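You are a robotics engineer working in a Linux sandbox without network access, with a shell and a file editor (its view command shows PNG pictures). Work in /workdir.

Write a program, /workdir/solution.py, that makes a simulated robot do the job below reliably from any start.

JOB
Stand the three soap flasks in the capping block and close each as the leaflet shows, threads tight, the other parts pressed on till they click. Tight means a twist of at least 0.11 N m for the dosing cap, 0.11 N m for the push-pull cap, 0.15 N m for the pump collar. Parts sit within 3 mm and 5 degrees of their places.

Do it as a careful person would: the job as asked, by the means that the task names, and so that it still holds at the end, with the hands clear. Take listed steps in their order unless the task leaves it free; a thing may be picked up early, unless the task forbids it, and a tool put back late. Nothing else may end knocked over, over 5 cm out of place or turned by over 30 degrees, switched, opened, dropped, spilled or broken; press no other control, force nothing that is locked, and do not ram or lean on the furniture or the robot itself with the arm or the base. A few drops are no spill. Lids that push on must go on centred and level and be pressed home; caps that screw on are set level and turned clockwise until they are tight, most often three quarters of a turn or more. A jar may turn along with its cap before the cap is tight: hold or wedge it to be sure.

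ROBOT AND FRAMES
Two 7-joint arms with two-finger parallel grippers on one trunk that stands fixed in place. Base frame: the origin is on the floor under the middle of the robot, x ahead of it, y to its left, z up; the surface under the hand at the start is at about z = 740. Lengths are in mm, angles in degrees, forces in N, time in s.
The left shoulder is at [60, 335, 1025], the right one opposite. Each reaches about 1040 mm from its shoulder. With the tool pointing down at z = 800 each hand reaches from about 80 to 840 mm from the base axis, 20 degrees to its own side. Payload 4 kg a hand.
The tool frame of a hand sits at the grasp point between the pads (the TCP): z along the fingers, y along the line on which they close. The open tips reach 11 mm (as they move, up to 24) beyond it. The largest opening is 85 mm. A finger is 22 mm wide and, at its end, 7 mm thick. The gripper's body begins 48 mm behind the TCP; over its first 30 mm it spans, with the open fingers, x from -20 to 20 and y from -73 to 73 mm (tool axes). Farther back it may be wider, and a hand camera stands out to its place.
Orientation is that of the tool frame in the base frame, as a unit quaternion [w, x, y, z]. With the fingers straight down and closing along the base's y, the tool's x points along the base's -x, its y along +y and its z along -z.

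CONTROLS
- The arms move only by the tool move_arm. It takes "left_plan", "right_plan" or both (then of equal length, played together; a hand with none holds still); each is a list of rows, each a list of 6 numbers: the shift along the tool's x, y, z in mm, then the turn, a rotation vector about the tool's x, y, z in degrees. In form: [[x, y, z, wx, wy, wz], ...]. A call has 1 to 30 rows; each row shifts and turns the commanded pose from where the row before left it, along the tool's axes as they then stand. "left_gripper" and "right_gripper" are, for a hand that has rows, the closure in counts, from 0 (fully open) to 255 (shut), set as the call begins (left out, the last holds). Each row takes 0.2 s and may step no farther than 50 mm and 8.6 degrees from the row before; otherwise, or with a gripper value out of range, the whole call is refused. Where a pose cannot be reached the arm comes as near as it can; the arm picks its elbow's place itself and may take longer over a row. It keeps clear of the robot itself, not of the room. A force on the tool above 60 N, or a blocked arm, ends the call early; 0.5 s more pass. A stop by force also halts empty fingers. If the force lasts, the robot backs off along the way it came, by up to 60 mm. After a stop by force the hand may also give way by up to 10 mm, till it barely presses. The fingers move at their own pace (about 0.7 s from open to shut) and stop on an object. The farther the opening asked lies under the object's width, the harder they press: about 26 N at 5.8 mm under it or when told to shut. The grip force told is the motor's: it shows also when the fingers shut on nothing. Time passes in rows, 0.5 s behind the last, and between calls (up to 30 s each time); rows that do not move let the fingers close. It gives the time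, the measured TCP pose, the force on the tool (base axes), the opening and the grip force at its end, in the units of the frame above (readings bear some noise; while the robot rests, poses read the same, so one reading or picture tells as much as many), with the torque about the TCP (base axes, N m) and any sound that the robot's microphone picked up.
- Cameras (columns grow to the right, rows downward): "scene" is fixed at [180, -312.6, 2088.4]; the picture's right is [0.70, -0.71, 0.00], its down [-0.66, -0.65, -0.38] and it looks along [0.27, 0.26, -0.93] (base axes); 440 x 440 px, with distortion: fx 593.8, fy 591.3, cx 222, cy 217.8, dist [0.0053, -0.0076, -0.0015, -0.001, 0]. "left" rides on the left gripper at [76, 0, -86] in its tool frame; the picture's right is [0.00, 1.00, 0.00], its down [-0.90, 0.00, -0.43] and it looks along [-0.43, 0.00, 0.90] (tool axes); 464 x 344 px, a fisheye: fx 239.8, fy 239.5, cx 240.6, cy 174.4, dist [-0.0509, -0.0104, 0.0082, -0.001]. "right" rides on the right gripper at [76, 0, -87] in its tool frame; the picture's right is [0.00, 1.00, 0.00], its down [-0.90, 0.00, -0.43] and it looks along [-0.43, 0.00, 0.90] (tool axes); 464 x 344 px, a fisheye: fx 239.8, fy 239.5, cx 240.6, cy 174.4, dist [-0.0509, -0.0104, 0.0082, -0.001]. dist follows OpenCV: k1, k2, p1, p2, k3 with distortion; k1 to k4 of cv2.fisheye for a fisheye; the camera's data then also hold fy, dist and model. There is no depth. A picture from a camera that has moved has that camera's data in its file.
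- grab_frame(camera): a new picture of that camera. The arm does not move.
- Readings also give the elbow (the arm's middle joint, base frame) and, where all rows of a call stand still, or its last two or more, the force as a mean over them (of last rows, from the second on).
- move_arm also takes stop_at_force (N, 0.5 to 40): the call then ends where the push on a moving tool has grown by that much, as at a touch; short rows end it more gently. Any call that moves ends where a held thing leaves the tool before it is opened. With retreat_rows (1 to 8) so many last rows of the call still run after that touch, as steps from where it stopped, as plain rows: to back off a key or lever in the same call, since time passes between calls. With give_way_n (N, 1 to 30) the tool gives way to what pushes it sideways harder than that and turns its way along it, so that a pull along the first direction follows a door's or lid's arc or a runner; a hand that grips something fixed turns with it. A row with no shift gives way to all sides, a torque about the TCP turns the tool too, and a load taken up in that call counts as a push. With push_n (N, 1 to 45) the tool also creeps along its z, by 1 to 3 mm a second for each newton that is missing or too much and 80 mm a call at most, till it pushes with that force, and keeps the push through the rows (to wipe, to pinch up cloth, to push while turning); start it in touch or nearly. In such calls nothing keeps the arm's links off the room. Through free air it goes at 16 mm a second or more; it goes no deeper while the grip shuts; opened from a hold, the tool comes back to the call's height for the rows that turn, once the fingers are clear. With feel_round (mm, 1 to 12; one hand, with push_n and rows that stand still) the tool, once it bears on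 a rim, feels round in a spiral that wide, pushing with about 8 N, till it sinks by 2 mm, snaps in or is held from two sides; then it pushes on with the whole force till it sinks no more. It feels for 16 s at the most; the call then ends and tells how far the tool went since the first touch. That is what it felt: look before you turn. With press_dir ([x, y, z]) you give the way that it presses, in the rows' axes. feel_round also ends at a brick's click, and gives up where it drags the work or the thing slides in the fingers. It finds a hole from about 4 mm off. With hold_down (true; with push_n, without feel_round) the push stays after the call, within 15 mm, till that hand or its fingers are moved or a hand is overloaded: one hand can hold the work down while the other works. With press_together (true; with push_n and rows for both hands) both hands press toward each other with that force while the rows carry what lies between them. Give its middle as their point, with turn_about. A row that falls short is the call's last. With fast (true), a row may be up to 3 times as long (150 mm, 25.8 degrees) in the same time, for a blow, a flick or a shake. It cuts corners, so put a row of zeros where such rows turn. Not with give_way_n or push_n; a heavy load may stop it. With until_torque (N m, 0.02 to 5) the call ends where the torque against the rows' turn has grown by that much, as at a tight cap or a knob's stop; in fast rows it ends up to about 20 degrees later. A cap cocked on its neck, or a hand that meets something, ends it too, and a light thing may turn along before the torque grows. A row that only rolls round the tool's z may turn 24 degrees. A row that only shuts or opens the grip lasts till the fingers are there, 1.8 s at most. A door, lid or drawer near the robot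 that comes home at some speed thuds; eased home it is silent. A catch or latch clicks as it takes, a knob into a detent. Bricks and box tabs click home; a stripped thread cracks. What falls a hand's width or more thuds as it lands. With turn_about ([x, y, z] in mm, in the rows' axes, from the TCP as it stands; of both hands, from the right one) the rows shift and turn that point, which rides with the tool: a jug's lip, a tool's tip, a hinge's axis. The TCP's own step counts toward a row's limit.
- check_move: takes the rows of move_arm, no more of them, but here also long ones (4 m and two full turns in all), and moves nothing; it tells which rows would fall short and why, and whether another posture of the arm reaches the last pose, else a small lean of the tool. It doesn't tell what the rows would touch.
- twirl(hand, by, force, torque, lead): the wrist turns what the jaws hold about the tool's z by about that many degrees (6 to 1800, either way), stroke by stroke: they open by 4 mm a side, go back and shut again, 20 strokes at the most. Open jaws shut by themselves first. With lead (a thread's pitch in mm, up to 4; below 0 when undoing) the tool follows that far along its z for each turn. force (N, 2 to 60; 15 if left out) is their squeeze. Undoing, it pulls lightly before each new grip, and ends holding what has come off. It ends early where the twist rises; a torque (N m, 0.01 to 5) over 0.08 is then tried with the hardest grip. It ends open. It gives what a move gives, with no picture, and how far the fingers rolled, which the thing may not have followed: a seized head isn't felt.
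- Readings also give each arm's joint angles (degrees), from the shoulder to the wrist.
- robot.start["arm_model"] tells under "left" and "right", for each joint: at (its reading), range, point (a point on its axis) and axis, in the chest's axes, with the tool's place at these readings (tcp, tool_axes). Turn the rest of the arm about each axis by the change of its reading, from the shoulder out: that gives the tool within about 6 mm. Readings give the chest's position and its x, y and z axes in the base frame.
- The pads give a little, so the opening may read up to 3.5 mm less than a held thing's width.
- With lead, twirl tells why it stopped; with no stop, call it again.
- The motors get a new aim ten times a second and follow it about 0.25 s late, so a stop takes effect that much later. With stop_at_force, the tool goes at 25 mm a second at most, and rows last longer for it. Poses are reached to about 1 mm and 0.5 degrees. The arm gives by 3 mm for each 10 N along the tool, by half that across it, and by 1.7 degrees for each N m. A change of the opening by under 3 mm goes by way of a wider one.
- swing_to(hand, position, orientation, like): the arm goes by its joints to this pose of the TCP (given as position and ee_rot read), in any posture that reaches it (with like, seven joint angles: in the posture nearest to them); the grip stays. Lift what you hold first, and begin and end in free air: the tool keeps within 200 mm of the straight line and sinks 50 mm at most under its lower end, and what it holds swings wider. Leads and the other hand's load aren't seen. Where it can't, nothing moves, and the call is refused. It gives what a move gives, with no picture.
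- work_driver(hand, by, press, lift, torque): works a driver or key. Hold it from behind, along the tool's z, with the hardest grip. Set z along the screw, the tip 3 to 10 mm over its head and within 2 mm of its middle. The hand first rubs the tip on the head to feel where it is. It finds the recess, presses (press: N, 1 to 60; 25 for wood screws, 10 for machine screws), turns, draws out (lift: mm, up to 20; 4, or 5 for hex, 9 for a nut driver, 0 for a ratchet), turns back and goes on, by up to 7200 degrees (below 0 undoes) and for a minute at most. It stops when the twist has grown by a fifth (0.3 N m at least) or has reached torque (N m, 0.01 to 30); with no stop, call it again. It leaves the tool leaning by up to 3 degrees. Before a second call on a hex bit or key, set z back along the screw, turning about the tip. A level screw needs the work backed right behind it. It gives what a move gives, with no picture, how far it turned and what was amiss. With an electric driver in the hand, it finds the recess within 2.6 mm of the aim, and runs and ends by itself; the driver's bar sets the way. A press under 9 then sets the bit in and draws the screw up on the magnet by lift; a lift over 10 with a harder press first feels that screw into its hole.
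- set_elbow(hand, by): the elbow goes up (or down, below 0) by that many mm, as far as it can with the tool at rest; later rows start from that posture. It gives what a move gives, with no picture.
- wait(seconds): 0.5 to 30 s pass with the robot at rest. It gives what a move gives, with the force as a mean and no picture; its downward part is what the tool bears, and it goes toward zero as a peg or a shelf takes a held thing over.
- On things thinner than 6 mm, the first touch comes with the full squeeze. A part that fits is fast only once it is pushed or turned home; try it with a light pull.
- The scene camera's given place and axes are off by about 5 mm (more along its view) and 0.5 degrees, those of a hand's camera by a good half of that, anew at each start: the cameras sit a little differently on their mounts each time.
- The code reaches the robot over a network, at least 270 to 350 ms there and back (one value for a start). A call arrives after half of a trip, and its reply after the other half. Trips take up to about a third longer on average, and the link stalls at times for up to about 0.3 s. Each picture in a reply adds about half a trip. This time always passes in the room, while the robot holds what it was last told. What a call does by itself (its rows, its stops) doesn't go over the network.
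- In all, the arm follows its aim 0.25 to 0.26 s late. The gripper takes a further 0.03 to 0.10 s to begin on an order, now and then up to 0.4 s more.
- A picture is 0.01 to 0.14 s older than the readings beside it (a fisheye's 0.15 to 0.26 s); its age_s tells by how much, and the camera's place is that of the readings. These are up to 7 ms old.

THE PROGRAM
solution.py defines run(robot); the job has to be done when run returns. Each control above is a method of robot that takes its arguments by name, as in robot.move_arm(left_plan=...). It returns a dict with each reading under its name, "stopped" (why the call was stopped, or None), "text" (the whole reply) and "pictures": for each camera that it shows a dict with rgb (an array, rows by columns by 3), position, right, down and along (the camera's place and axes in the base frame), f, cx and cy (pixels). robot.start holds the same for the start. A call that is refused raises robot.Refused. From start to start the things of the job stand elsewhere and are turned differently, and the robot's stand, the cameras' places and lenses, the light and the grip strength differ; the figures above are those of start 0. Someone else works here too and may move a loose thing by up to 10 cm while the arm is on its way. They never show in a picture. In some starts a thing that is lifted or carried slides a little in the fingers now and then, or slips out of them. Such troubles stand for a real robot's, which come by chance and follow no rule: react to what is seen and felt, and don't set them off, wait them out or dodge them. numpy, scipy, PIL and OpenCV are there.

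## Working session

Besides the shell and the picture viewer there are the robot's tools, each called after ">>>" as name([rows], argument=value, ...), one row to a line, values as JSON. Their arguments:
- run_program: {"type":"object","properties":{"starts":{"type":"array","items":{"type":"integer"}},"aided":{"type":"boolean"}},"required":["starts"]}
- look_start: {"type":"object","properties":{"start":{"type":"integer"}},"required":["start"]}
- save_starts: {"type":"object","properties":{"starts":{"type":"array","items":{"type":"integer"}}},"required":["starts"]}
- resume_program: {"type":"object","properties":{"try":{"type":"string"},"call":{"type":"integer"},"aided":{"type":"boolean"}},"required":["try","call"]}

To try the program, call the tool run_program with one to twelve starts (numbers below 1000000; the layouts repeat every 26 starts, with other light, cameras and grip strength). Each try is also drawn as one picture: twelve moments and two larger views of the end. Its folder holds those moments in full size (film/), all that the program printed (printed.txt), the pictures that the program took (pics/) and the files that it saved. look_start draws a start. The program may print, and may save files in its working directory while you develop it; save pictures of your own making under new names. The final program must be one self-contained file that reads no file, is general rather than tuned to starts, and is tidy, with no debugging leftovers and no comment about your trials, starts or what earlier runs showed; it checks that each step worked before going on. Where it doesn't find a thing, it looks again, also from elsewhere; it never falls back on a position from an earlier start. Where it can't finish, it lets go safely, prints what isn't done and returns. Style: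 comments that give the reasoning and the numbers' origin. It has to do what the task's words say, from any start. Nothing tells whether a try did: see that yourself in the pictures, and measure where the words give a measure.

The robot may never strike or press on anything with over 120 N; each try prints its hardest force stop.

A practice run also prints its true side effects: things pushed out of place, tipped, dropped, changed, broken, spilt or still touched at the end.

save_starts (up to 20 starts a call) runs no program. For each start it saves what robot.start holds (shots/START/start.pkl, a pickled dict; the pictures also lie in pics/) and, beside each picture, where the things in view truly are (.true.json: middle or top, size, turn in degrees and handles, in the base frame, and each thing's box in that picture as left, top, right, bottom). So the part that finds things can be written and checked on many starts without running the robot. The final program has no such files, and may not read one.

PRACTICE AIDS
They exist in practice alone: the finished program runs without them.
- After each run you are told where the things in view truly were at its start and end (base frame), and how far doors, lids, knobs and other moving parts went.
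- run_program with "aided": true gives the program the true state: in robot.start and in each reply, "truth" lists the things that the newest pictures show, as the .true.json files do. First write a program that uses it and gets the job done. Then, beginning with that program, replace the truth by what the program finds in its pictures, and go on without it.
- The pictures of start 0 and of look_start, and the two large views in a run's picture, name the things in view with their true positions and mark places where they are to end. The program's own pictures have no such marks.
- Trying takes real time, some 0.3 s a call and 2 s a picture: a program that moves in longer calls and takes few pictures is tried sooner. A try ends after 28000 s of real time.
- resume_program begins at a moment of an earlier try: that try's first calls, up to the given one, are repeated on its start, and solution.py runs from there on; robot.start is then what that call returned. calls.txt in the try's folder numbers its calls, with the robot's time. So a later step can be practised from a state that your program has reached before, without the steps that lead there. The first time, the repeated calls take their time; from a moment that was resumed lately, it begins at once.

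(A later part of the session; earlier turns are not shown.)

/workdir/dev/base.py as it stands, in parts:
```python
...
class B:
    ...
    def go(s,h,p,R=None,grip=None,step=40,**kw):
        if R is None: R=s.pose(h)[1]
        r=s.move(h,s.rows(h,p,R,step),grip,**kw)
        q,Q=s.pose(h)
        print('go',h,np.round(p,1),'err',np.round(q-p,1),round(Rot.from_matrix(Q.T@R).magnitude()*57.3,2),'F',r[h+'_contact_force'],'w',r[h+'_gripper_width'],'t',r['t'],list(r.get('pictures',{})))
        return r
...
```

View /workdir/runs/005_start3/film.png

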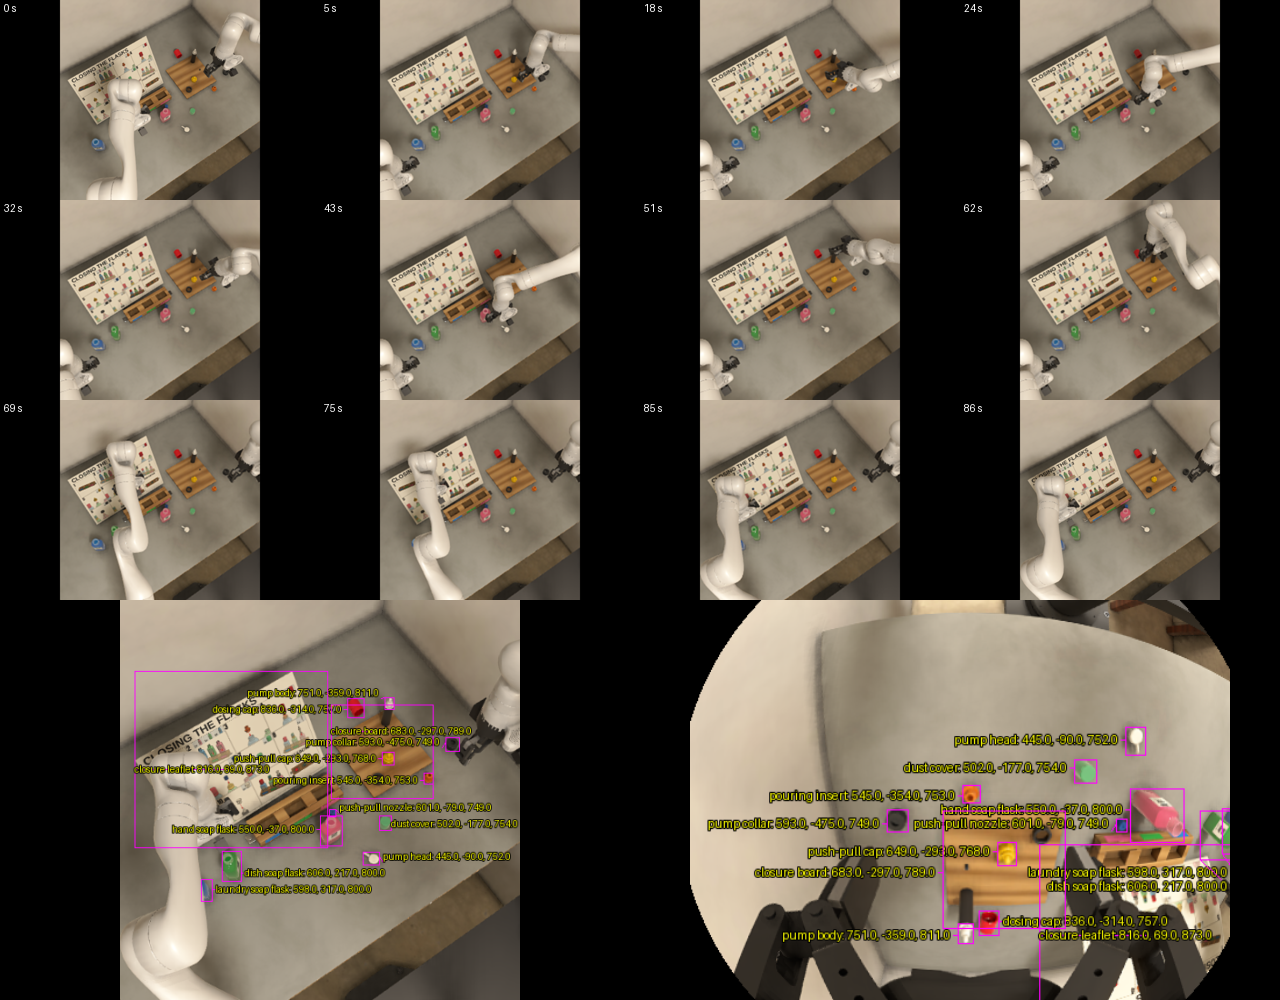

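View /workdir/dev/a.png

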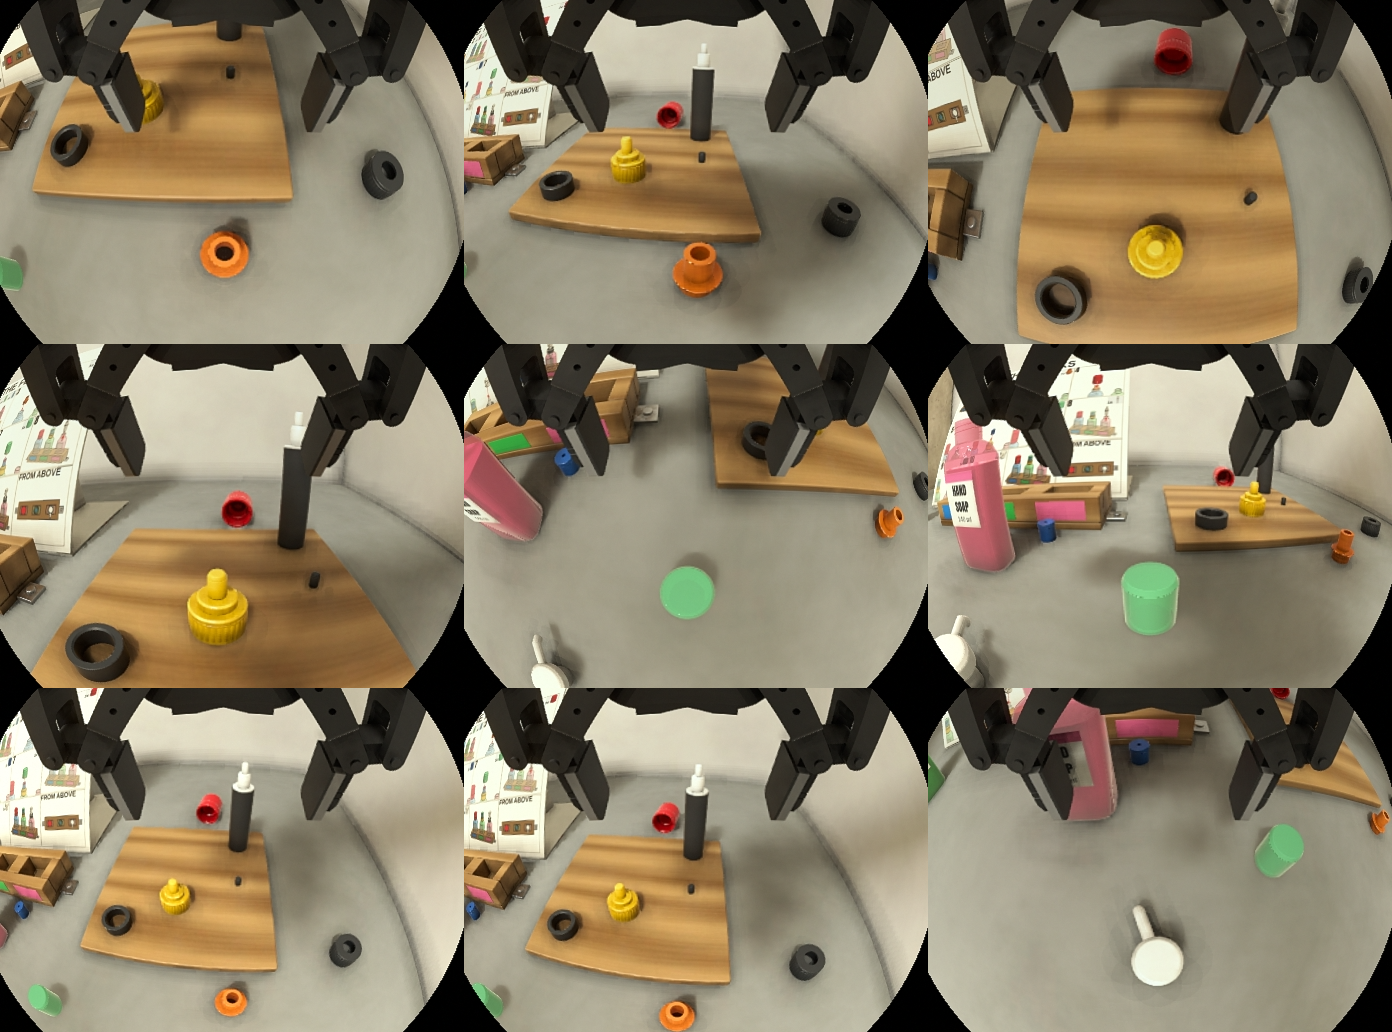

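View /workdir/dev/b.png

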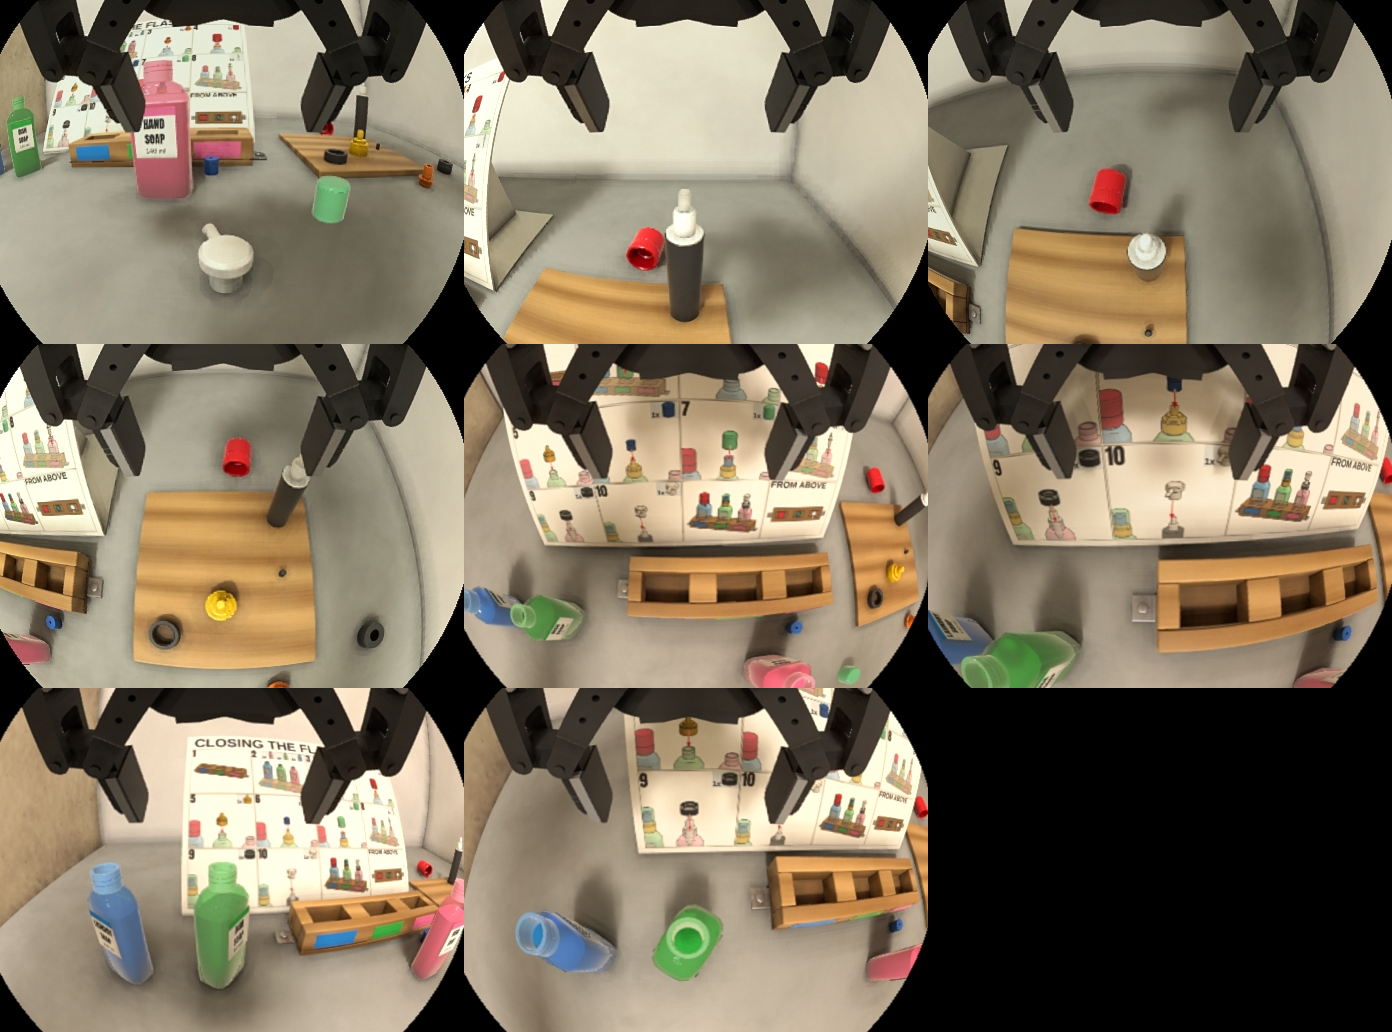

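```bash
cd /workdir; cat > dev/cam.py <<'E'
import numpy as np, cv2, pickle, json
def project(p,X):
    X=np.asarray(X,float); d=X-p['position']
    x=d@p['right'];y=d@p['down'];z=d@p['along']
    k=p['dist']
    if p['model']=='fisheye':
        r=np.hypot(x,y)+1e-9; th=np.arctan2(r,z); t2=th*th
        s=th*(1+t2*(k[0]+t2*(k[1]+t2*(k[2]+t2*k[3]))))/r
        u,v=x*s,y*s
    else:
        z=np.maximum(z,1e-3);a,b=x/z,y/z;r2=a*a+b*b
        s=1+r2*(k[0]+r2*(k[1]+r2*k[4]))
        u=a*s+2*k[2]*a*b+k[3]*(r2+2*a*a);v=b*s+k[2]*(r2+2*b*b)+2*k[3]*a*b
    return np.stack([p['cx']+p['f']*u,p['cy']+p['fy']*v],-1)
def ray(p,uv):
    uv=np.asarray(uv,float);u=(uv[...,0]-p['cx'])/p['f'];v=(uv[...,1]-p['cy'])/p['fy'];k=p['dist']
    if p['model']=='fisheye':
        rd=np.hypot(u,v)+1e-12;th=rd.copy()
        for _ in range(12):
            t2=th*th;th=rd/(1+t2*(k[0]+t2*(k[1]+t2*(k[2]+t2*k[3]))))
        s=np.sin(th)/rd;x,y,z=u*s,v*s,np.cos(th)
    else:
        a,b=u.copy(),v.copy()
        for _ in range(8):
            r2=a*a+b*b;s=1+r2*(k[0]+r2*(k[1]+r2*k[4]))
            a,b=(u-2*k[2]*a*b-k[3]*(r2+2*a*a))/s,(v-k[2]*(r2+2*b*b)-2*k[3]*a*b)/s
        n=np.sqrt(a*a+b*b+1);x,y,z=a/n,b/n,1/n
    return x[...,None]*p['right']+y[...,None]*p['down']+z[...,None]*p['along']
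def onz(p,uv,z):
    d=ray(p,uv);return p['position']+d*((z-p['position'][2])/d[...,2])[...,None]
def ortho(p,x0,x1,y0,y1,z,s):
    xs=np.arange(x1,x0,-s);ys=np.arange(y1,y0,-s)
    X,Y=np.meshgrid(xs,ys,indexing='ij')
    uv=project(p,np.stack([X,Y,np.full_like(X,z,float)],-1)).astype('f4')
    return cv2.remap(p['rgb'],uv[...,0],uv[...,1],cv2.INTER_CUBIC)
def start(i): return pickle.load(open(f'/workdir/shots/{i}/start.pkl','rb'))
def truth(i):
    T={}
    for c in ('scene','left','right'):
        for t in json.load(open(f'/workdir/shots/{i}/pics/000_{c}.true.json'))['things']: T[t['name']]=t
    return T
E
cat > dev/o.py <<'E'
import sys; sys.path.insert(0,'dev')
from cam import *
ims=[]
for i in range(26):
    p=start(i)['pictures']['scene']
    im=ortho(p,200,1200,-800,800,740,4.5).copy()
    for y in (-500,-600,-700,0):
        cv2.line(im,(int((800-y)/4.5),0),(int((800-y)/4.5),300),(255,0,0),1)
    for x in (600,1000,1100):
        cv2.line(im,(0,int((1200-x)/4.5)),(400,int((1200-x)/4.5)),(255,0,0),1)
    cv2.putText(im,str(i),(5,20),0,0.7,(255,255,0),2)
    ims.append(im)
ims+= [ims[0]*0]*2
cv2.imwrite('dev/a.png',np.vstack([np.hstack(ims[i:i+4]) for i in range(0,28,4)])[...,::-1])
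E
python3 dev/o.py
```

```text
(no output)
```

View /workdir/dev/a.png

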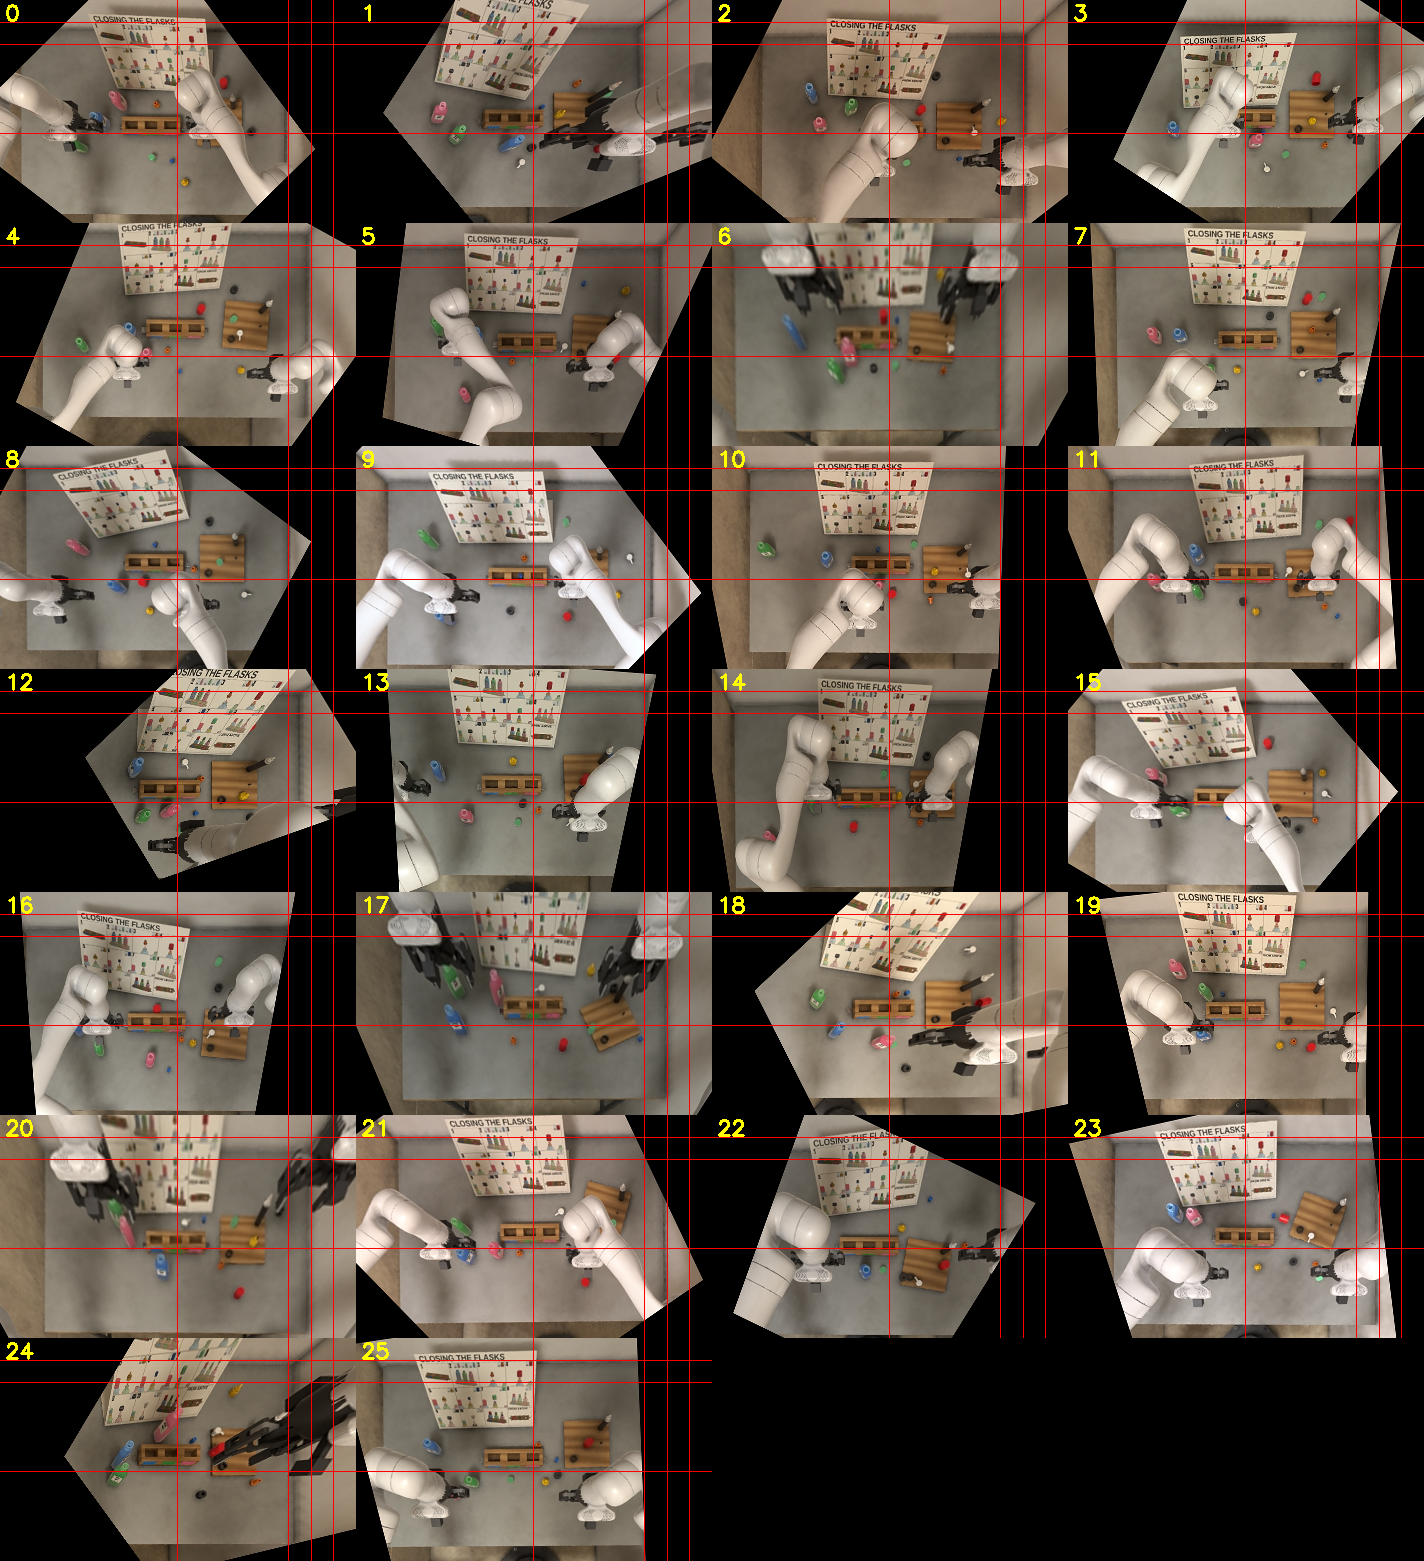

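```bash
cd /workdir; cat > dev/base.py <<'E'
import numpy as np, cv2, pickle, time
from scipy.spatial.transform import Rotation as Rot
from scipy.optimize import least_squares
def qR(q): return Rot.from_quat([q[1],q[2],q[3],q[0]]).as_matrix()
def Rq(R):
    x,y,z,w=Rot.from_matrix(R).as_quat(); return [float(w),float(x),float(y),float(z)]
DOWN=np.diag([-1.,1,-1])
def rz(a): return Rot.from_euler('z',a,degrees=True).as_matrix()
def ry(a): return Rot.from_euler('y',a,degrees=True).as_matrix()
def rx(a): return Rot.from_euler('x',a,degrees=True).as_matrix()
def rv(w): return Rot.from_rotvec(w,degrees=True).as_matrix()
def vr(R): return Rot.from_matrix(R).as_rotvec(degrees=True)
class Kin:
    def __init__(s,start,h):
        m=start['arm_model'][h]; s.at=np.array(m['at']); s.rng=np.array(m['range'])
        c=np.array(start['chest position'])
        s.pt=np.array(m['point'])+c; s.ax=np.array(m['axis']); s.ax/=np.linalg.norm(s.ax,axis=1)[:,None]
        s.tcp=np.array(m['tcp'])+c; s.R=np.array(m['tool_axes']).T
    def fk(s,q):
        R=np.eye(3);t=np.zeros(3);P=[];A=[]
        for i in range(7):
            P.append(R@s.pt[i]+t);A.append(R@s.ax[i])
            Q=cv2.Rodrigues(s.ax[i]*np.radians(q[i]-s.at[i]))[0]
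            t=t+R@(s.pt[i]-Q@s.pt[i]);R=R@Q
        return R@s.tcp+t,R@s.R,np.array(P),np.array(A)
    def ik(s,p,R,q0,ey):
        def f(q):
            a,Q,P,_=s.fk(q)
            return np.r_[a-p,5*vr(Q@R.T),0.01*(P[3][1]-ey)]
        r=least_squares(f,np.clip(q0,s.rng[:,0]+1,s.rng[:,1]-1),bounds=(s.rng[:,0],s.rng[:,1]))
        return r.x,np.linalg.norm(r.fun[:6])
class B:
    def __init__(s,robot):
        s.r=robot; s.last=robot.start; s.n=0; s.log=[]; s.mv=[]
        s.cmd={h:s.pose(h) for h in('left','right')}
        if 'arm_model' in robot.start: s.kin={h:Kin(robot.start,h) for h in('left','right')}
    def pose(s,h): return np.array(s.last[h+'_position']),qR(s.last[h+'_ee_rot'])
    def rows(s,h,p1,R1,step=40,ang=8):
        p0,R0=s.cmd[h]
        p1=np.array(p1,float)
        w=vr(R0.T@R1)
        n=int(max(1,np.ceil(np.linalg.norm(p1-p0)/step),np.ceil(np.linalg.norm(w)/ang)))
        out=[];R=R0
        for i in range(n):
            out.append([float(v) for v in (*(R.T@(p1-p0)/n),*(w/n))])
            R=R@rv(w/n)
        return out
    def move(s,h,rows,grip=None,**kw):
        for i in range(0,len(rows),30):
            a={h+'_plan':rows[i:i+30]}
            if grip is not None: a[h+'_gripper']=int(grip)
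            s.last=s.r.move_arm(**a,**kw)
            p,R=s.cmd[h]
            for r in rows[i:i+30]: p,R=p+R@np.array(r[:3]),R@rv(r[3:])
            s.cmd[h]=p,R
            if s.last['stopped']:
                print('STOP',s.last['stopped']); s.cmd[h]=s.pose(h); break
        return s.last
    def rep(s,tag,h):
        r=s.last;q,Q=s.pose(h);p,R=s.cmd[h]
        s.mv.append((tag,h,p,R,{k:v for k,v in r.items() if k!='pictures'}))
        print(tag,h[0],np.round(p,1),'e',np.round(q-p,1),np.round(vr(Q@R.T),1),'F',r[h+'_contact_force'],'w',r[h+'_gripper_width'],'t',r['t'],'q',r[h+'_joint angles'],'el',r[h+'_elbow'])
    def go(s,h,p,R=None,grip=None,step=40,still=0,**kw):
        if R is None: R=s.cmd[h][1]
        r=s.move(h,s.rows(h,p,R,step)+[[0]*6]*still,grip,**kw)
        s.rep('go',h)
        return r
    def swing(s,h,p,R,ey,q7=None):
        q0=np.array(s.last[h+'_joint angles'])
        if q7 is not None: q0[6]=q7
        q,e=s.kin[h].ik(np.array(p,float),R,q0,ey)
        print('ik',np.round(q,1),round(e,2))
        s.last=s.r.swing_to(hand=h,position=[float(v) for v in p],orientation=Rq(R),like=[float(v) for v in q])
        s.cmd[h]=np.array(p,float),R
        s.rep('swing',h)
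    def snap(s,cam,name):
        r=s.r.grab_frame(camera=cam)
        p=r['pictures'][cam]
        s.log.append((name,cam,p,{k:v for k,v in s.last.items() if k not in('pictures',)},r.get('truth')))
        return p
    def done(s): pickle.dump(s.log,open('log.pkl','wb')); pickle.dump(s.mv,open('mv.pkl','wb'))
E
cat dev/base.py > solution.py; cat >> solution.py <<'E'
def run(robot):
    b=B(robot);h='right'
    b.go('left',[350,420,1050],DOWN)
    b.swing(h,[500,-200,1000],rz(90)@DOWN,-300)
    print(b.last['text'])
    b.last=robot.wait(seconds=2); b.rep('wait',h)
    b.move(h,[[0]*6]*10); b.rep('still',h)
    b.move(h,[[0]*6]*30); b.rep('still',h)
    for p in [(500,-240,1000),(500,-280,1000),(500,-320,1000),(500,-280,1000),(500,-200,1000),(500,-100,1000),(500,0,1000),(500,100,1000),(600,100,1000),(600,100,950),(600,0,950),(600,-100,950),(600,-200,950),(600,-300,950),(500,-300,950),(500,-200,1000)]:
        b.go(h,p)
        b.last=robot.wait(seconds=1); b.rep('  wait',h)
    for a in (60,30,0,30,90,150,180,240,180):
        b.go(h,(500,-200,1000),rz(a)@DOWN)
    b.swing(h,[500,-200,1000],rz(180)@DOWN,-200)
    for k in range(4):
        b.go(h,(500,-200,950)); b.go(h,(500,-200,1000))
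    b.last=robot.set_elbow(hand=h,by=50); b.rep('elbow',h); print(b.last['text'])
    for d in (0.3,0.3,0.3,0.3,1,1,-0.5,-0.5,-0.5,-0.5,-1,-1):
        b.go(h,b.cmd[h][0]+[d,d,0])
    print(robot.check_move(right_plan=[[-500,0,0,0,0,0]]))
    b.done()
E
```

```text
(no output)
```

>>> run_program(starts=[3])

```text
start 3: the program ran to its end; ended at 125 s after 69 calls; force stops 0; side effects: none; picture: runs/006_start3/film.png
truly, at the start (base frame, mm): laundry soap flask middle [598.0, 317.0, 800.0], turned 62.0 degrees; dish soap flask middle [606.0, 217.0, 800.0], turned -32.0 degrees; hand soap flask middle [550.0, -37.0, 800.0], turned -91.0 degrees; pump body middle [751.0, -359.0, 811.0], turned -90.0 degrees; pouring insert middle [545.0, -354.0, 753.0], turned -146.0 degrees; dosing cap middle [836.0, -314.0, 757.0], turned 83.0 degrees; push-pull cap middle [649.0, -293.0, 768.0], turned -105.0 degrees; push-pull nozzle middle [601.0, -79.0, 749.0], turned -126.0 degrees; dust cover middle [502.0, -177.0, 754.0], turned 75.0 degrees; pump collar middle [593.0, -475.0, 749.0], turned -101.0 degrees; pump head middle [445.0, -90.0, 752.0], turned 110.0 degrees; closure board middle [683.0, -297.0, 789.0], turned -90.0 degrees; closure leaflet middle [816.0, 69.0, 873.0], turned -88.0 degrees
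truly, at the end (base frame, mm): laundry soap flask middle [598.0, 317.0, 800.0], turned 62.0 degrees; dish soap flask middle [606.0, 217.0, 800.0], turned -32.0 degrees; hand soap flask middle [550.0, -37.0, 800.0], turned -91.0 degrees; pump body middle [751.0, -359.0, 811.0], turned -90.0 degrees; pouring insert middle [545.0, -354.0, 753.0], turned -146.0 degrees; dosing cap middle [836.0, -314.0, 757.0], turned 83.0 degrees; push-pull cap middle [649.0, -293.0, 768.0], turned -105.0 degrees; push-pull nozzle middle [601.0, -79.0, 749.0], turned -126.0 degrees; dust cover middle [502.0, -177.0, 754.0], turned 75.0 degrees; pump collar middle [593.0, -475.0, 749.0], turned -101.0 degrees; pump head middle [445.0, -90.0, 752.0], turned 110.0 degrees; closure board middle [683.0, -297.0, 789.0], turned -90.0 degrees; closure leaflet middle [816.0, 69.0, 873.0], turned -88.0 degrees
0.1, -0.0, 1024.8]
chest axes: [[1.0, 0.0, 0.0], [0.0, 1.0, 0.0], [0.0, 0.0, 1.0]]
go r [ 500.3 -199.7 1000. ] e [-0.1  0.1  0.5] [0.1 0.1 0.1] F [0.0, -0.1, -0.1] w 85.1 t 113.3 q [34.0, 23.5, 26.0, 87.2, 169.3, -71.8, 173.6] el [204.5, -241.7, 1409.9]
go r [ 500.6 -199.4 1000. ] e [-1.7  0.4  0.4] [0.1 0.1 0.1] F [-0.2, 0.1, 0.8] w 85.1 t 114.3 q [34.1, 23.4, 26.0, 87.3, 169.3, -71.7, 173.5] el [203.9, -238.2, 1409.6]
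go r [ 500.9 -199.1 1000. ] e [-0.3  0.4  0.6] [0.1 0.1 0.1] F [0.0, 0.9, 0.2] w 85.1 t 115.3 q [34.0, 23.6, 26.0, 87.0, 169.3, -71.9, 173.5] el [205.4, -237.5, 1408.2]
go r [ 501.2 -198.8 1000. ] e [ 0.1 -0.4  0.6] [0.1 0.1 0.1] F [0.8, 0.5, 0.0] w 85.1 t 116.3 q [33.9, 23.7, 26.0, 86.9, 169.2, -71.9, 173.6] el [205.5, -241.4, 1408.3]
go r [ 502.2 -197.8 1000. ] e [0.1 0.5 0.5] [0.1 0.1 0.1] F [-0.3, 0.2, -0.9] w 85.1 t 117.4 q [34.0, 23.9, 25.9, 86.6, 169.2, -72.0, 173.5] el [208.0, -237.3, 1407.5]
go r [ 503.2 -196.8 1000. ] e [-0.7  0.4  0.4] [0.1 0.1 0.1] F [-0.7, 0.4, 0.6] w 85.1 t 118.4 q [34.0, 24.0, 25.9, 86.5, 169.1, -72.1, 173.4] el [208.0, -237.3, 1407.5]
go r [ 502.7 -197.3 1000. ] e [-0.4 -0.1  0.2] [0.1 0.1 0.1] F [0.0, 0.7, 0.9] w 85.1 t 119.4 q [34.0, 23.9, 25.9, 86.6, 169.2, -72.0, 173.5] el [208.0, -237.3, 1407.5]
go r [ 502.2 -197.8 1000. ] e [-0.   0.5  0.3] [0.1 0.1 0.1] F [0.2, 0.4, 0.1] w 85.1 t 120.4 q [34.0, 23.9, 25.9, 86.6, 169.2, -72.0, 173.5] el [208.0, -237.3, 1407.5]
go r [ 501.7 -198.3 1000. ] e [ 0.2 -0.2  0.2] [0.1 0.1 0.1] F [0.5, -0.4, 0.0] w 85.1 t 121.5 q [33.9, 23.8, 25.9, 86.8, 169.2, -71.9, 173.6] el [206.4, -238.3, 1407.5]
go r [ 501.2 -198.8 1000. ] e [ 0.2 -0.6  0.4] [0.1 0.1 0.1] F [0.4, 0.4, 0.2] w 85.1 t 122.5 q [33.9, 23.7, 25.9, 86.9, 169.2, -71.9, 173.6] el [206.4, -238.3, 1407.5]
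go r [ 500.2 -199.8 1000. ] e [ 0.2 -0.3  0. ] [0.1 0.1 0.1] F [-0.1, -0.5, -0.6] w 85.1 t 123.5 q [33.8, 23.6, 26.0, 87.2, 169.3, -71.8, 173.7] el [203.9, -239.3, 1408.5]
go r [ 499.2 -200.8 1000. ] e [ 0.7 -0.5  0.3] [0.1 0.1 0.1] F [-0.6, -0.1, 0.5] w 85.1 t 124.5 q [33.8, 23.4, 26.0, 87.3, 169.3, -71.7, 173.8] el [205.8, -239.1, 1409.5]
{'stopped': None, 'text': "right hand would fall short: row 1 (row 1: the arm would meet the robot's body; short by 123.0 mm and 0.0 degrees; another posture of the arm reaches the last pose)", 'right hand would fall short': "row 1 (row 1: the arm would meet the robot's body; short by 123.0 mm and 0.0 degrees; another posture of the arm reaches the last pose)", 'pictures': {}}
```

```bash
cd /workdir; cat $(ls -d runs/*|tail -1)/printed.txt | cut -c1-400 | sed 's/F \[[^]]*\] w [0-9.]*//'
```

```text
go l [ 350.  420. 1050.] e [0.1 1.7 1.1] [-0.2 -0.2 -0.1]  t 3.1 q [-92.2, 18.2, -92.6, 104.0, 18.4, 77.3, 175.4] el [45.6, 456.0, 1428.8]
ik [ -17.4   74.2 -121.5   97.2   72.9  117.   175. ] 60.37
swing r [ 500. -200. 1000.] e [-0.1 -0.2 -0.1] [0.  0.2 0. ]  t 13.7 q [49.2, 28.2, 51.4, 87.6, 157.5, -75.2, 94.6] el [200.5, -180.8, 1394.1]
t: 13.7
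left_position: [350.5, 421.6, 1051.2]
left_ee_rot: [0.0, 0.0, 1.0, 0.0]
left_contact_force: [-0.6, 0.3, 0.1]
left_wrist_torque: [0.02, 0.01, 0.01]
left_gripper_width: 85.2
left_gripper_force: 0.0
left_joint angles: [-91.5, 18.0, -92.1, 103.9, 18.5, 77.5, 175.2]
left_elbow: [44.6, 456.6, 1427.0]
right_position: [499.9, -200.2, 999.9]
right_ee_rot: [0.001, 0.707, -0.707, -0.001]
right_contact_force: [0.9, 0.3, -0.2]
right_wrist_torque: [-0.01, 0.02, -0.02]
right_gripper_width: 85.1
right_gripper_force: 0.1
right_joint angles: [49.2, 28.2, 51.4, 87.6, 157.5, -75.2, 94.6]
right_elbow: [200.5, -180.8, 1394.1]
chest position: [0.1, -0.0, 1024.8]
chest axes: [[1.0, 0.0, 0.0], [0.0, 1.0, 0.0], [0.0, 0.0, 1.0]]
wait r [ 500. -200. 1000.] e [ 0.1  0.  -0.2] [0.  0.3 0. ]  t 16.5 q [49.2, 28.3, 51.3, 87.6, 157.5, -75.3, 94.6] el [200.5, -180.8, 1394.1]
still r [ 500. -200. 1000.] e [ 0.   0.  -0.2] [0.  0.3 0. ]  t 19.3 q [49.2, 28.3, 51.3, 87.6, 157.5, -75.3, 94.6] el [200.5, -180.8, 1394.1]
still r [ 500. -200. 1000.] e [ 0.1  0.  -0.2] [0.  0.3 0. ]  t 26.1 q [49.2, 28.3, 51.3, 87.6, 157.5, -75.3, 94.6] el [200.5, -180.8, 1394.1]
go r [ 500. -240. 1000.] e [ 0.7 -0.9  1. ] [0.  0.  0.1]  t 27.4 q [45.2, 26.7, 51.5, 89.6, 158.5, -74.1, 99.3] el [201.5, -198.1, 1400.0]
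  wait r [ 500. -240. 1000.] e [ 0.8 -0.8  1. ] [-0.1 -0.1  0.1]  t 29.2 q [45.3, 26.7, 51.5, 89.6, 158.6, -74.1, 99.2] el [199.9, -199.2, 1396.8]
go r [ 500. -280. 1000.] e [ 1.8 -1.8  0.7] [ 0.1 -0.1  0.1]  t 30.2 q [41.2, 26.2, 52.8, 90.7, 158.4, -73.8, 105.0] el [205.9, -209.4, 1398.1]
  wait r [ 500. -280. 1000.] e [ 1.7 -2.   0.7] [-0.1 -0.1  0.1]  t 32.0 q [41.3, 26.3, 52.9, 90.7, 158.5, -73.8, 104.9] el [207.4, -208.9, 1402.2]
go r [ 500. -320. 1000.] e [ 1.1 -0.4  1.6] [ 0.1 -0.1  0.1]  t 33.0 q [36.4, 25.7, 52.7, 91.2, 158.8, -73.6, 109.7] el [215.1, -226.4, 1400.3]
  wait r [ 500. -320. 1000.] e [ 1.3 -0.3  1.5] [-0.1 -0.1  0.1]  t 34.8 q [36.5, 25.8, 52.8, 91.1, 158.9, -73.6, 109.6] el [215.1, -226.4, 1400.3]
go r [ 500. -280. 1000.] e [ 2.3 -1.7  1.9] [-0.2 -0.1  0. ]  t 35.9 q [41.0, 26.0, 52.1, 90.4, 159.0, -73.8, 104.2] el [211.4, -213.3, 1401.2]
  wait r [ 500. -280. 1000.] e [ 2.  -1.5  1.5] [-0.1 -0.1  0.1]  t 37.7 q [40.9, 26.0, 52.0, 90.6, 158.9, -73.7, 104.3] el [211.4, -213.3, 1401.2]
go r [ 500. -200. 1000.] e [ 1.4 -0.9 -0.5] [-0.2 -0.1  0. ]  t 38.9 q [49.6, 28.4, 51.8, 87.8, 157.5, -74.8, 94.7] el [199.8, -178.3, 1392.7]
  wait r [ 500. -200. 1000.] e [ 1.3 -0.6 -0.5] [-0.1 -0.1  0.1]  t 40.7 q [49.4, 28.3, 51.7, 87.8, 157.4, -74.8, 94.9] el [199.1, -179.0, 1389.7]
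go r [ 500. -100. 1000.] e [ 1.9 -1.7  1.6] [-0.  -0.2  0.1]  t 42.9 q [56.6, 33.2, 50.5, 79.7, 154.5, -78.8, 84.1] el [196.4, -138.3, 1373.2]
  wait r [ 500. -100. 1000.] e [ 1.9 -1.6  1.4] [-0.1 -0.1  0.1]  t 44.7 q [56.6, 33.2, 50.5, 79.6, 154.5, -78.8, 84.1] el [194.5, -136.0, 1373.2]
go r [ 500.   -0. 1000.] e [-1.9 -2.5  0.2] [-0.3 -0.2  0. ]  t 46.1 q [60.5, 39.7, 47.9, 67.8, 151.9, -84.0, 73.1] el [198.6, -99.0, 1345.1]
  wait r [ 500.   -0. 1000.] e [-2.2 -2.8  0.4] [-0.1 -0.1  0.2]  t 48.0 q [60.5, 39.5, 47.8, 68.0, 151.8, -83.8, 73.3] el [198.0, -100.8, 1345.1]
go r [ 500.  100. 1000.] e [-1.7 -0.7 -0.2] [-0.2 -0.1  0. ]  t 49.4 q [60.4, 49.1, 45.1, 47.5, 147.9, -92.9, 61.2] el [228.6, -57.2, 1299.4]
  wait r [ 500.  100. 1000.] e [-1.9 -1.  -0.2] [-0.1 -0.1  0.2]  t 51.2 q [60.4, 48.9, 45.1, 47.9, 147.8, -92.6, 61.4] el [224.8, -53.7, 1297.4]
go r [ 600.  100. 1000.] e [-14.1  -0.8   0.1] [-0.  -0.3  0.1]  t 53.4 q [40.3, 65.8, 45.3, 2.4, 135.6, -112.3, 51.7] el [359.0, -86.5, 1191.5]
  wait r [ 600.  100. 1000.] e [-14.1  -0.8   0.2] [-0.  -0.3  0.1]  t 55.2 q [40.4, 65.8, 45.3, 2.5, 135.6, -112.3, 51.7] el [357.8, -88.5, 1193.7]
go r [600. 100. 950.] e [-13.6  -3.2   0.5] [ 0.1 -0.2  0.1]  t 56.7 q [48.1, 61.5, 44.7, 27.7, 141.4, -97.4, 61.3] el [311.5, -57.7, 1221.6]
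  wait r [600. 100. 950.] e [-13.9  -2.2  -0.1] [ 0.1 -0.2  0.1]  t 58.5 q [48.1, 61.6, 44.7, 27.5, 141.4, -97.4, 61.1] el [314.3, -55.9, 1219.5]
go r [600.  -0. 950.] e [-14.1  -0.7   1.3] [-0.  -0.3  0.1]  t 60.7 q [49.7, 51.7, 46.8, 53.0, 145.1, -86.5, 76.2] el [281.6, -80.3, 1280.9]
  wait r [600.  -0. 950.] e [-14.1  -0.6   1.6] [ 0.1 -0.2  0.1]  t 62.5 q [49.7, 51.6, 46.8, 53.1, 145.0, -86.5, 76.2] el [281.6, -80.3, 1280.9]
go r [ 600. -100.  950.] e [-13.6  -0.4  -2.4] [ 0.3 -0.3  0.1]  t 63.9 q [45.8, 45.4, 47.4, 67.6, 147.5, -79.4, 88.2] el [279.9, -117.4, 1315.9]
  wait r [ 600. -100.  950.] e [-13.3  -0.1  -2.5] [ 0.2 -0.3  0.2]  t 65.7 q [45.9, 45.6, 47.5, 67.4, 147.6, -79.5, 88.0] el [276.8, -117.8, 1316.7]
go r [ 600. -200.  950.] e [-13.7  -0.6  -1.7] [ 0.3 -0.3  0.2]  t 67.2 q [39.3, 41.6, 49.0, 75.8, 148.6, -75.9, 99.8] el [283.5, -157.8, 1334.9]
  wait r [ 600. -200.  950.] e [-13.6  -0.6  -2.1] [ 0.1 -0.2  0.2]  t 69.0 q [39.5, 41.7, 49.1, 75.8, 148.7, -75.9, 99.6] el [283.5, -157.8, 1334.9]
go r [ 600. -300.  950.] e [-14.    1.1  -3.9] [ 0.2 -0.3  0.2]  t 70.4 q [29.7, 39.7, 48.3, 79.5, 149.9, -73.8, 110.4] el [301.2, -200.9, 1343.5]
  wait r [ 600. -300.  950.] e [-13.5   1.3  -4. ] [ 0.1 -0.2  0.2]  t 72.2 q [29.9, 39.7, 48.4, 79.4, 150.0, -73.8, 110.2] el [300.0, -202.4, 1343.3]
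go r [ 500. -300.  950.] e [-11.    1.5  -2.9] [ 0.1 -0.4  0.2]  t 73.8 q [40.1, 28.0, 52.9, 99.7, 155.2, -64.3, 110.6] el [218.4, -202.6, 1393.9]
  wait r [ 500. -300.  950.] e [-10.7   1.4  -3.1] [ 0.2 -0.3  0.2]  t 75.6 q [40.0, 28.2, 52.8, 99.6, 155.2, -64.4, 110.6] el [219.9, -200.7, 1393.4]
go r [ 500. -200. 1000.] e [-14.   -2.2   1.8] [ 0.2 -0.3  0.2]  t 77.8 q [52.7, 26.6, 54.5, 90.7, 157.6, -74.1, 95.2] el [181.1, -177.4, 1398.8]
  wait r [ 500. -200. 1000.] e [-13.9  -2.2   1.9] [ 0.2 -0.3  0.2]  t 79.6 q [52.7, 26.6, 54.5, 90.7, 157.7, -74.0, 95.2] el [181.1, -177.4, 1398.8]
go r [ 500. -200. 1000.] e [-13.   -0.7  -0.8] [ 0.1 -0.2  0.2]  t 82.0 q [56.1, 29.3, 61.3, 90.8, 153.6, -75.5, 69.0] el [183.0, -162.3, 1389.9]
go r [ 500. -200. 1000.] e [-12.8  -1.9  -1.5] [ 0.2 -0.2 -0.2]  t 83.6 q [59.5, 32.9, 69.8, 91.0, 148.5, -78.3, 43.7] el [186.3, -135.3, 1375.3]
go r [ 500. -200. 1000.] e [-13.8  -0.5  -2.3] [-0.  -0.3 -0. ]  t 85.2 q [62.4, 37.2, 78.1, 91.4, 143.2, -81.5, 18.8] el [188.4, -105.9, 1357.0]
go r [ 500. -200. 1000.] e [-13.2  -1.4  -0.7] [ 0.4 -0.2  0. ]  t 86.8 q [59.6, 32.9, 70.2, 91.0, 148.1, -78.4, 44.2] el [185.5, -134.9, 1375.6]
go r [ 500. -200. 1000.] e [-13.2  -0.8  -1.2] [ 0.1 -0.2  0. ]  t 89.3 q [52.3, 26.8, 53.9, 90.7, 157.5, -73.7, 95.0] el [187.0, -181.9, 1396.0]
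go r [ 500. -200. 1000.] e [-12.7  -0.2  -1.8] [-0.1 -0.2 -0. ]  t 91.7 q [43.5, 23.5, 38.7, 90.4, 164.9, -71.3, 147.7] el [186.8, -214.7, 1408.9]
go r [ 500. -200. 1000.] e [-13.3  -0.4  -1. ] [-0.2 -0.2  0.3]  t 93.3 q [38.4, 22.3, 30.9, 90.2, 168.3, -70.7, 174.7] el [191.6, -230.8, 1409.9]
go r [ 500. -200. 1000.] e [-13.8   0.4  -0.7] [  0.4  -0.  -52.3]  t 94.7 q [25.3, 20.8, 12.2, 89.9, 175.1, -69.6, 175.4] el [197.1, -270.7, 1418.0]
go r [ 500. -200. 1000.] e [-13.9  -0.1  -2.3] [  0.   -0.1 -52.1]  t 97.1 q [33.7, 21.6, 23.9, 90.2, 170.9, -70.0, 119.7] el [195.2, -248.0, 1414.3]
ik [ 36.5  23.9  29.8  87.4 167.8 -72.  175. ] 0.01
swing r [ 500. -200. 1000.] e [ 0.  -0.2 -0.2] [0.1 0.1 0.1]  t 101.0 q [33.8, 23.5, 25.9, 87.2, 169.3, -71.7, 173.7] el [203.1, -239.5, 1410.8]
go r [ 500. -200.  950.] e [-0.2  0.   0.1] [0.1 0.1 0.1]  t 102.3 q [34.4, 26.5, 26.8, 92.9, 167.0, -63.9, 175.8] el [218.8, -229.0, 1401.4]
go r [ 500. -200. 1000.] e [2.1 1.4 0.7] [ 0.1 -0.   0.1]  t 103.5 q [34.7, 23.9, 27.1, 86.8, 168.7, -72.0, 174.0] el [208.5, -236.7, 1405.7]
go r [ 500. -200.  950.] e [ 1.9  0.5 -0.1] [0.1 0.1 0.1]  t 104.7 q [33.7, 26.7, 25.8, 92.5, 167.3, -63.9, 175.4] el [220.9, -228.9, 1402.1]
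go r [ 500. -200. 1000.] e [-0.4 -1.8  0.4] [ 0.1 -0.   0.1]  t 105.9 q [34.0, 23.4, 26.3, 87.5, 169.2, -71.6, 173.9] el [203.4, -239.9, 1410.3]
go r [ 500. -200.  950.] e [ 2.6  0.  -1. ] [0.1 0.1 0.1]  t 107.2 q [33.0, 26.7, 24.9, 92.4, 167.7, -63.7, 175.2] el [224.0, -230.7, 1400.2]
go r [ 500. -200. 1000.] e [1.9 0.6 1.5] [ 0.1 -0.   0.1]  t 108.5 q [33.4, 23.6, 25.3, 86.7, 169.5, -72.0, 173.4] el [206.4, -240.5, 1406.8]
go r [ 500. -200.  950.] e [-0.6  1.1 -1. ] [0.1 0.1 0.1]  t 109.8 q [33.8, 26.4, 25.7, 93.0, 167.4, -63.6, 175.3] el [221.5, -227.9, 1399.9]
go r [ 500. -200. 1000.] e [-1.6  0.1  0.9] [ 0.1 -0.   0.1]  t 111.1 q [34.1, 23.3, 26.1, 87.5, 169.4, -71.7, 173.6] el [203.2, -242.6, 1413.2]
elbow r [ 500. -200. 1000.] e [-1.6  0.   0.5] [0.1 0.1 0.1]  t 112.3 q [34.1, 23.3, 26.1, 87.5, 169.4, -71.7, 173.6] el [205.5, -239.1, 1410.2]
t: 112.3
left_position: [350.4, 421.7, 1051.1]
left_ee_rot: [0.0, 0.0, 1.0, 0.0]
left_contact_force: [0.1, 0.4, -0.3]
left_wrist_torque: [0.02, -0.02, -0.02]
left_gripper_width: 85.2
left_gripper_force: 0.2
left_joint angles: [-91.5, 18.1, -92.1, 103.9, 18.6, 77.5, 175.1]
left_elbow: [44.6, 456.6, 1427.0]
right_position: [498.4, -200.0, 1000.5]
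right_ee_rot: [-0.001, 1.0, 0.001, -0.001]
right_contact_force: [0.3, -0.3, 0.2]
right_wrist_torque: [0.04, 0.0, -0.02]
right_gripper_width: 85.1
right_gripper_force: 0.0
right_joint angles: [34.1, 23.3, 26.1, 87.5, 169.4, -71.7, 173.6]
right_elbow: [205.5, -239.1, 1410.2]
right hand out of reach, approached as far as the arm can: row 1
chest position: [0.1, -0.0, 1024.8]
chest axes: [[1.0, 0.0, 0.0], [0.0, 1.0, 0.0], [0.0, 0.0, 1.0]]
go r [ 500.3 -199.7 1000. ] e [-0.1  0.1  0.5] [0.1 0.1 0.1]  t 113.3 q [34.0, 23.5, 26.0, 87.2, 169.3, -71.8, 173.6] el [204.5, -241.7, 1409.9]
go r [ 500.6 -199.4 1000. ] e [-1.7  0.4  0.4] [0.1 0.1 0.1]  t 114.3 q [34.1, 23.4, 26.0, 87.3, 169.3, -71.7, 173.5] el [203.9, -238.2, 1409.6]
go r [ 500.9 -199.1 1000. ] e [-0.3  0.4  0.6] [0.1 0.1 0.1]  t 115.3 q [34.0, 23.6, 26.0, 87.0, 169.3, -71.9, 173.5] el [205.4, -237.5, 1408.2]
go r [ 501.2 -198.8 1000. ] e [ 0.1 -0.4  0.6] [0.1 0.1 0.1]  t 116.3 q [33.9, 23.7, 26.0, 86.9, 169.2, -71.9, 173.6] el [205.5, -241.4, 1408.3]
go r [ 502.2 -197.8 1000. ] e [0.1 0.5 0.5] [0.1 0.1 0.1]  t 117.4 q [34.0, 23.9, 25.9, 86.6, 169.2, -72.0, 173.5] el [208.0, -237.3, 1407.5]
go r [ 503.2 -196.8 1000. ] e [-0.7  0.4  0.4] [0.1 0.1 0.1]  t 118.4 q [34.0, 24.0, 25.9, 86.5, 169.1, -72.1, 173.4] el [208.0, -237.3, 1407.5]
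go r [ 502.7 -197.3 1000. ] e [-0.4 -0.1  0.2] [0.1 0.1 0.1]  t 119.4 q [34.0, 23.9, 25.9, 86.6, 169.2, -72.0, 173.5] el [208.0, -237.3, 1407.5]
go r [ 502.2 -197.8 1000. ] e [-0.   0.5  0.3] [0.1 0.1 0.1]  t 120.4 q [34.0, 23.9, 25.9, 86.6, 169.2, -72.0, 173.5] el [208.0, -237.3, 1407.5]
go r [ 501.7 -198.3 1000. ] e [ 0.2 -0.2  0.2] [0.1 0.1 0.1]  t 121.5 q [33.9, 23.8, 25.9, 86.8, 169.2, -71.9, 173.6] el [206.4, -238.3, 1407.5]
go r [ 501.2 -198.8 1000. ] e [ 0.2 -0.6  0.4] [0.1 0.1 0.1]  t 122.5 q [33.9, 23.7, 25.9, 86.9, 169.2, -71.9, 173.6] el [206.4, -238.3, 1407.5]
go r [ 500.2 -199.8 1000. ] e [ 0.2 -0.3  0. ] [0.1 0.1 0.1]  t 123.5 q [33.8, 23.6, 26.0, 87.2, 169.3, -71.8, 173.7] el [203.9, -239.3, 1408.5]
go r [ 499.2 -200.8 1000. ] e [ 0.7 -0.5  0.3] [0.1 0.1 0.1]  t 124.5 q [33.8, 23.4, 26.0, 87.3, 169.3, -71.7, 173.8] el [205.8, -239.1, 1409.5]
{'stopped': None, 'text': "right hand would fall short: row 1 (row 1: the arm would meet the robot's body; short by 123.0 mm and 0.0 degrees; another posture of the arm reaches the last pose)", 'right hand would fall short': "row 1 (row 1: the arm would meet the robot's body; short by 123.0 mm and 0.0 degrees; another posture of the arm reaches the last pose)", 'pictures': {}}
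```

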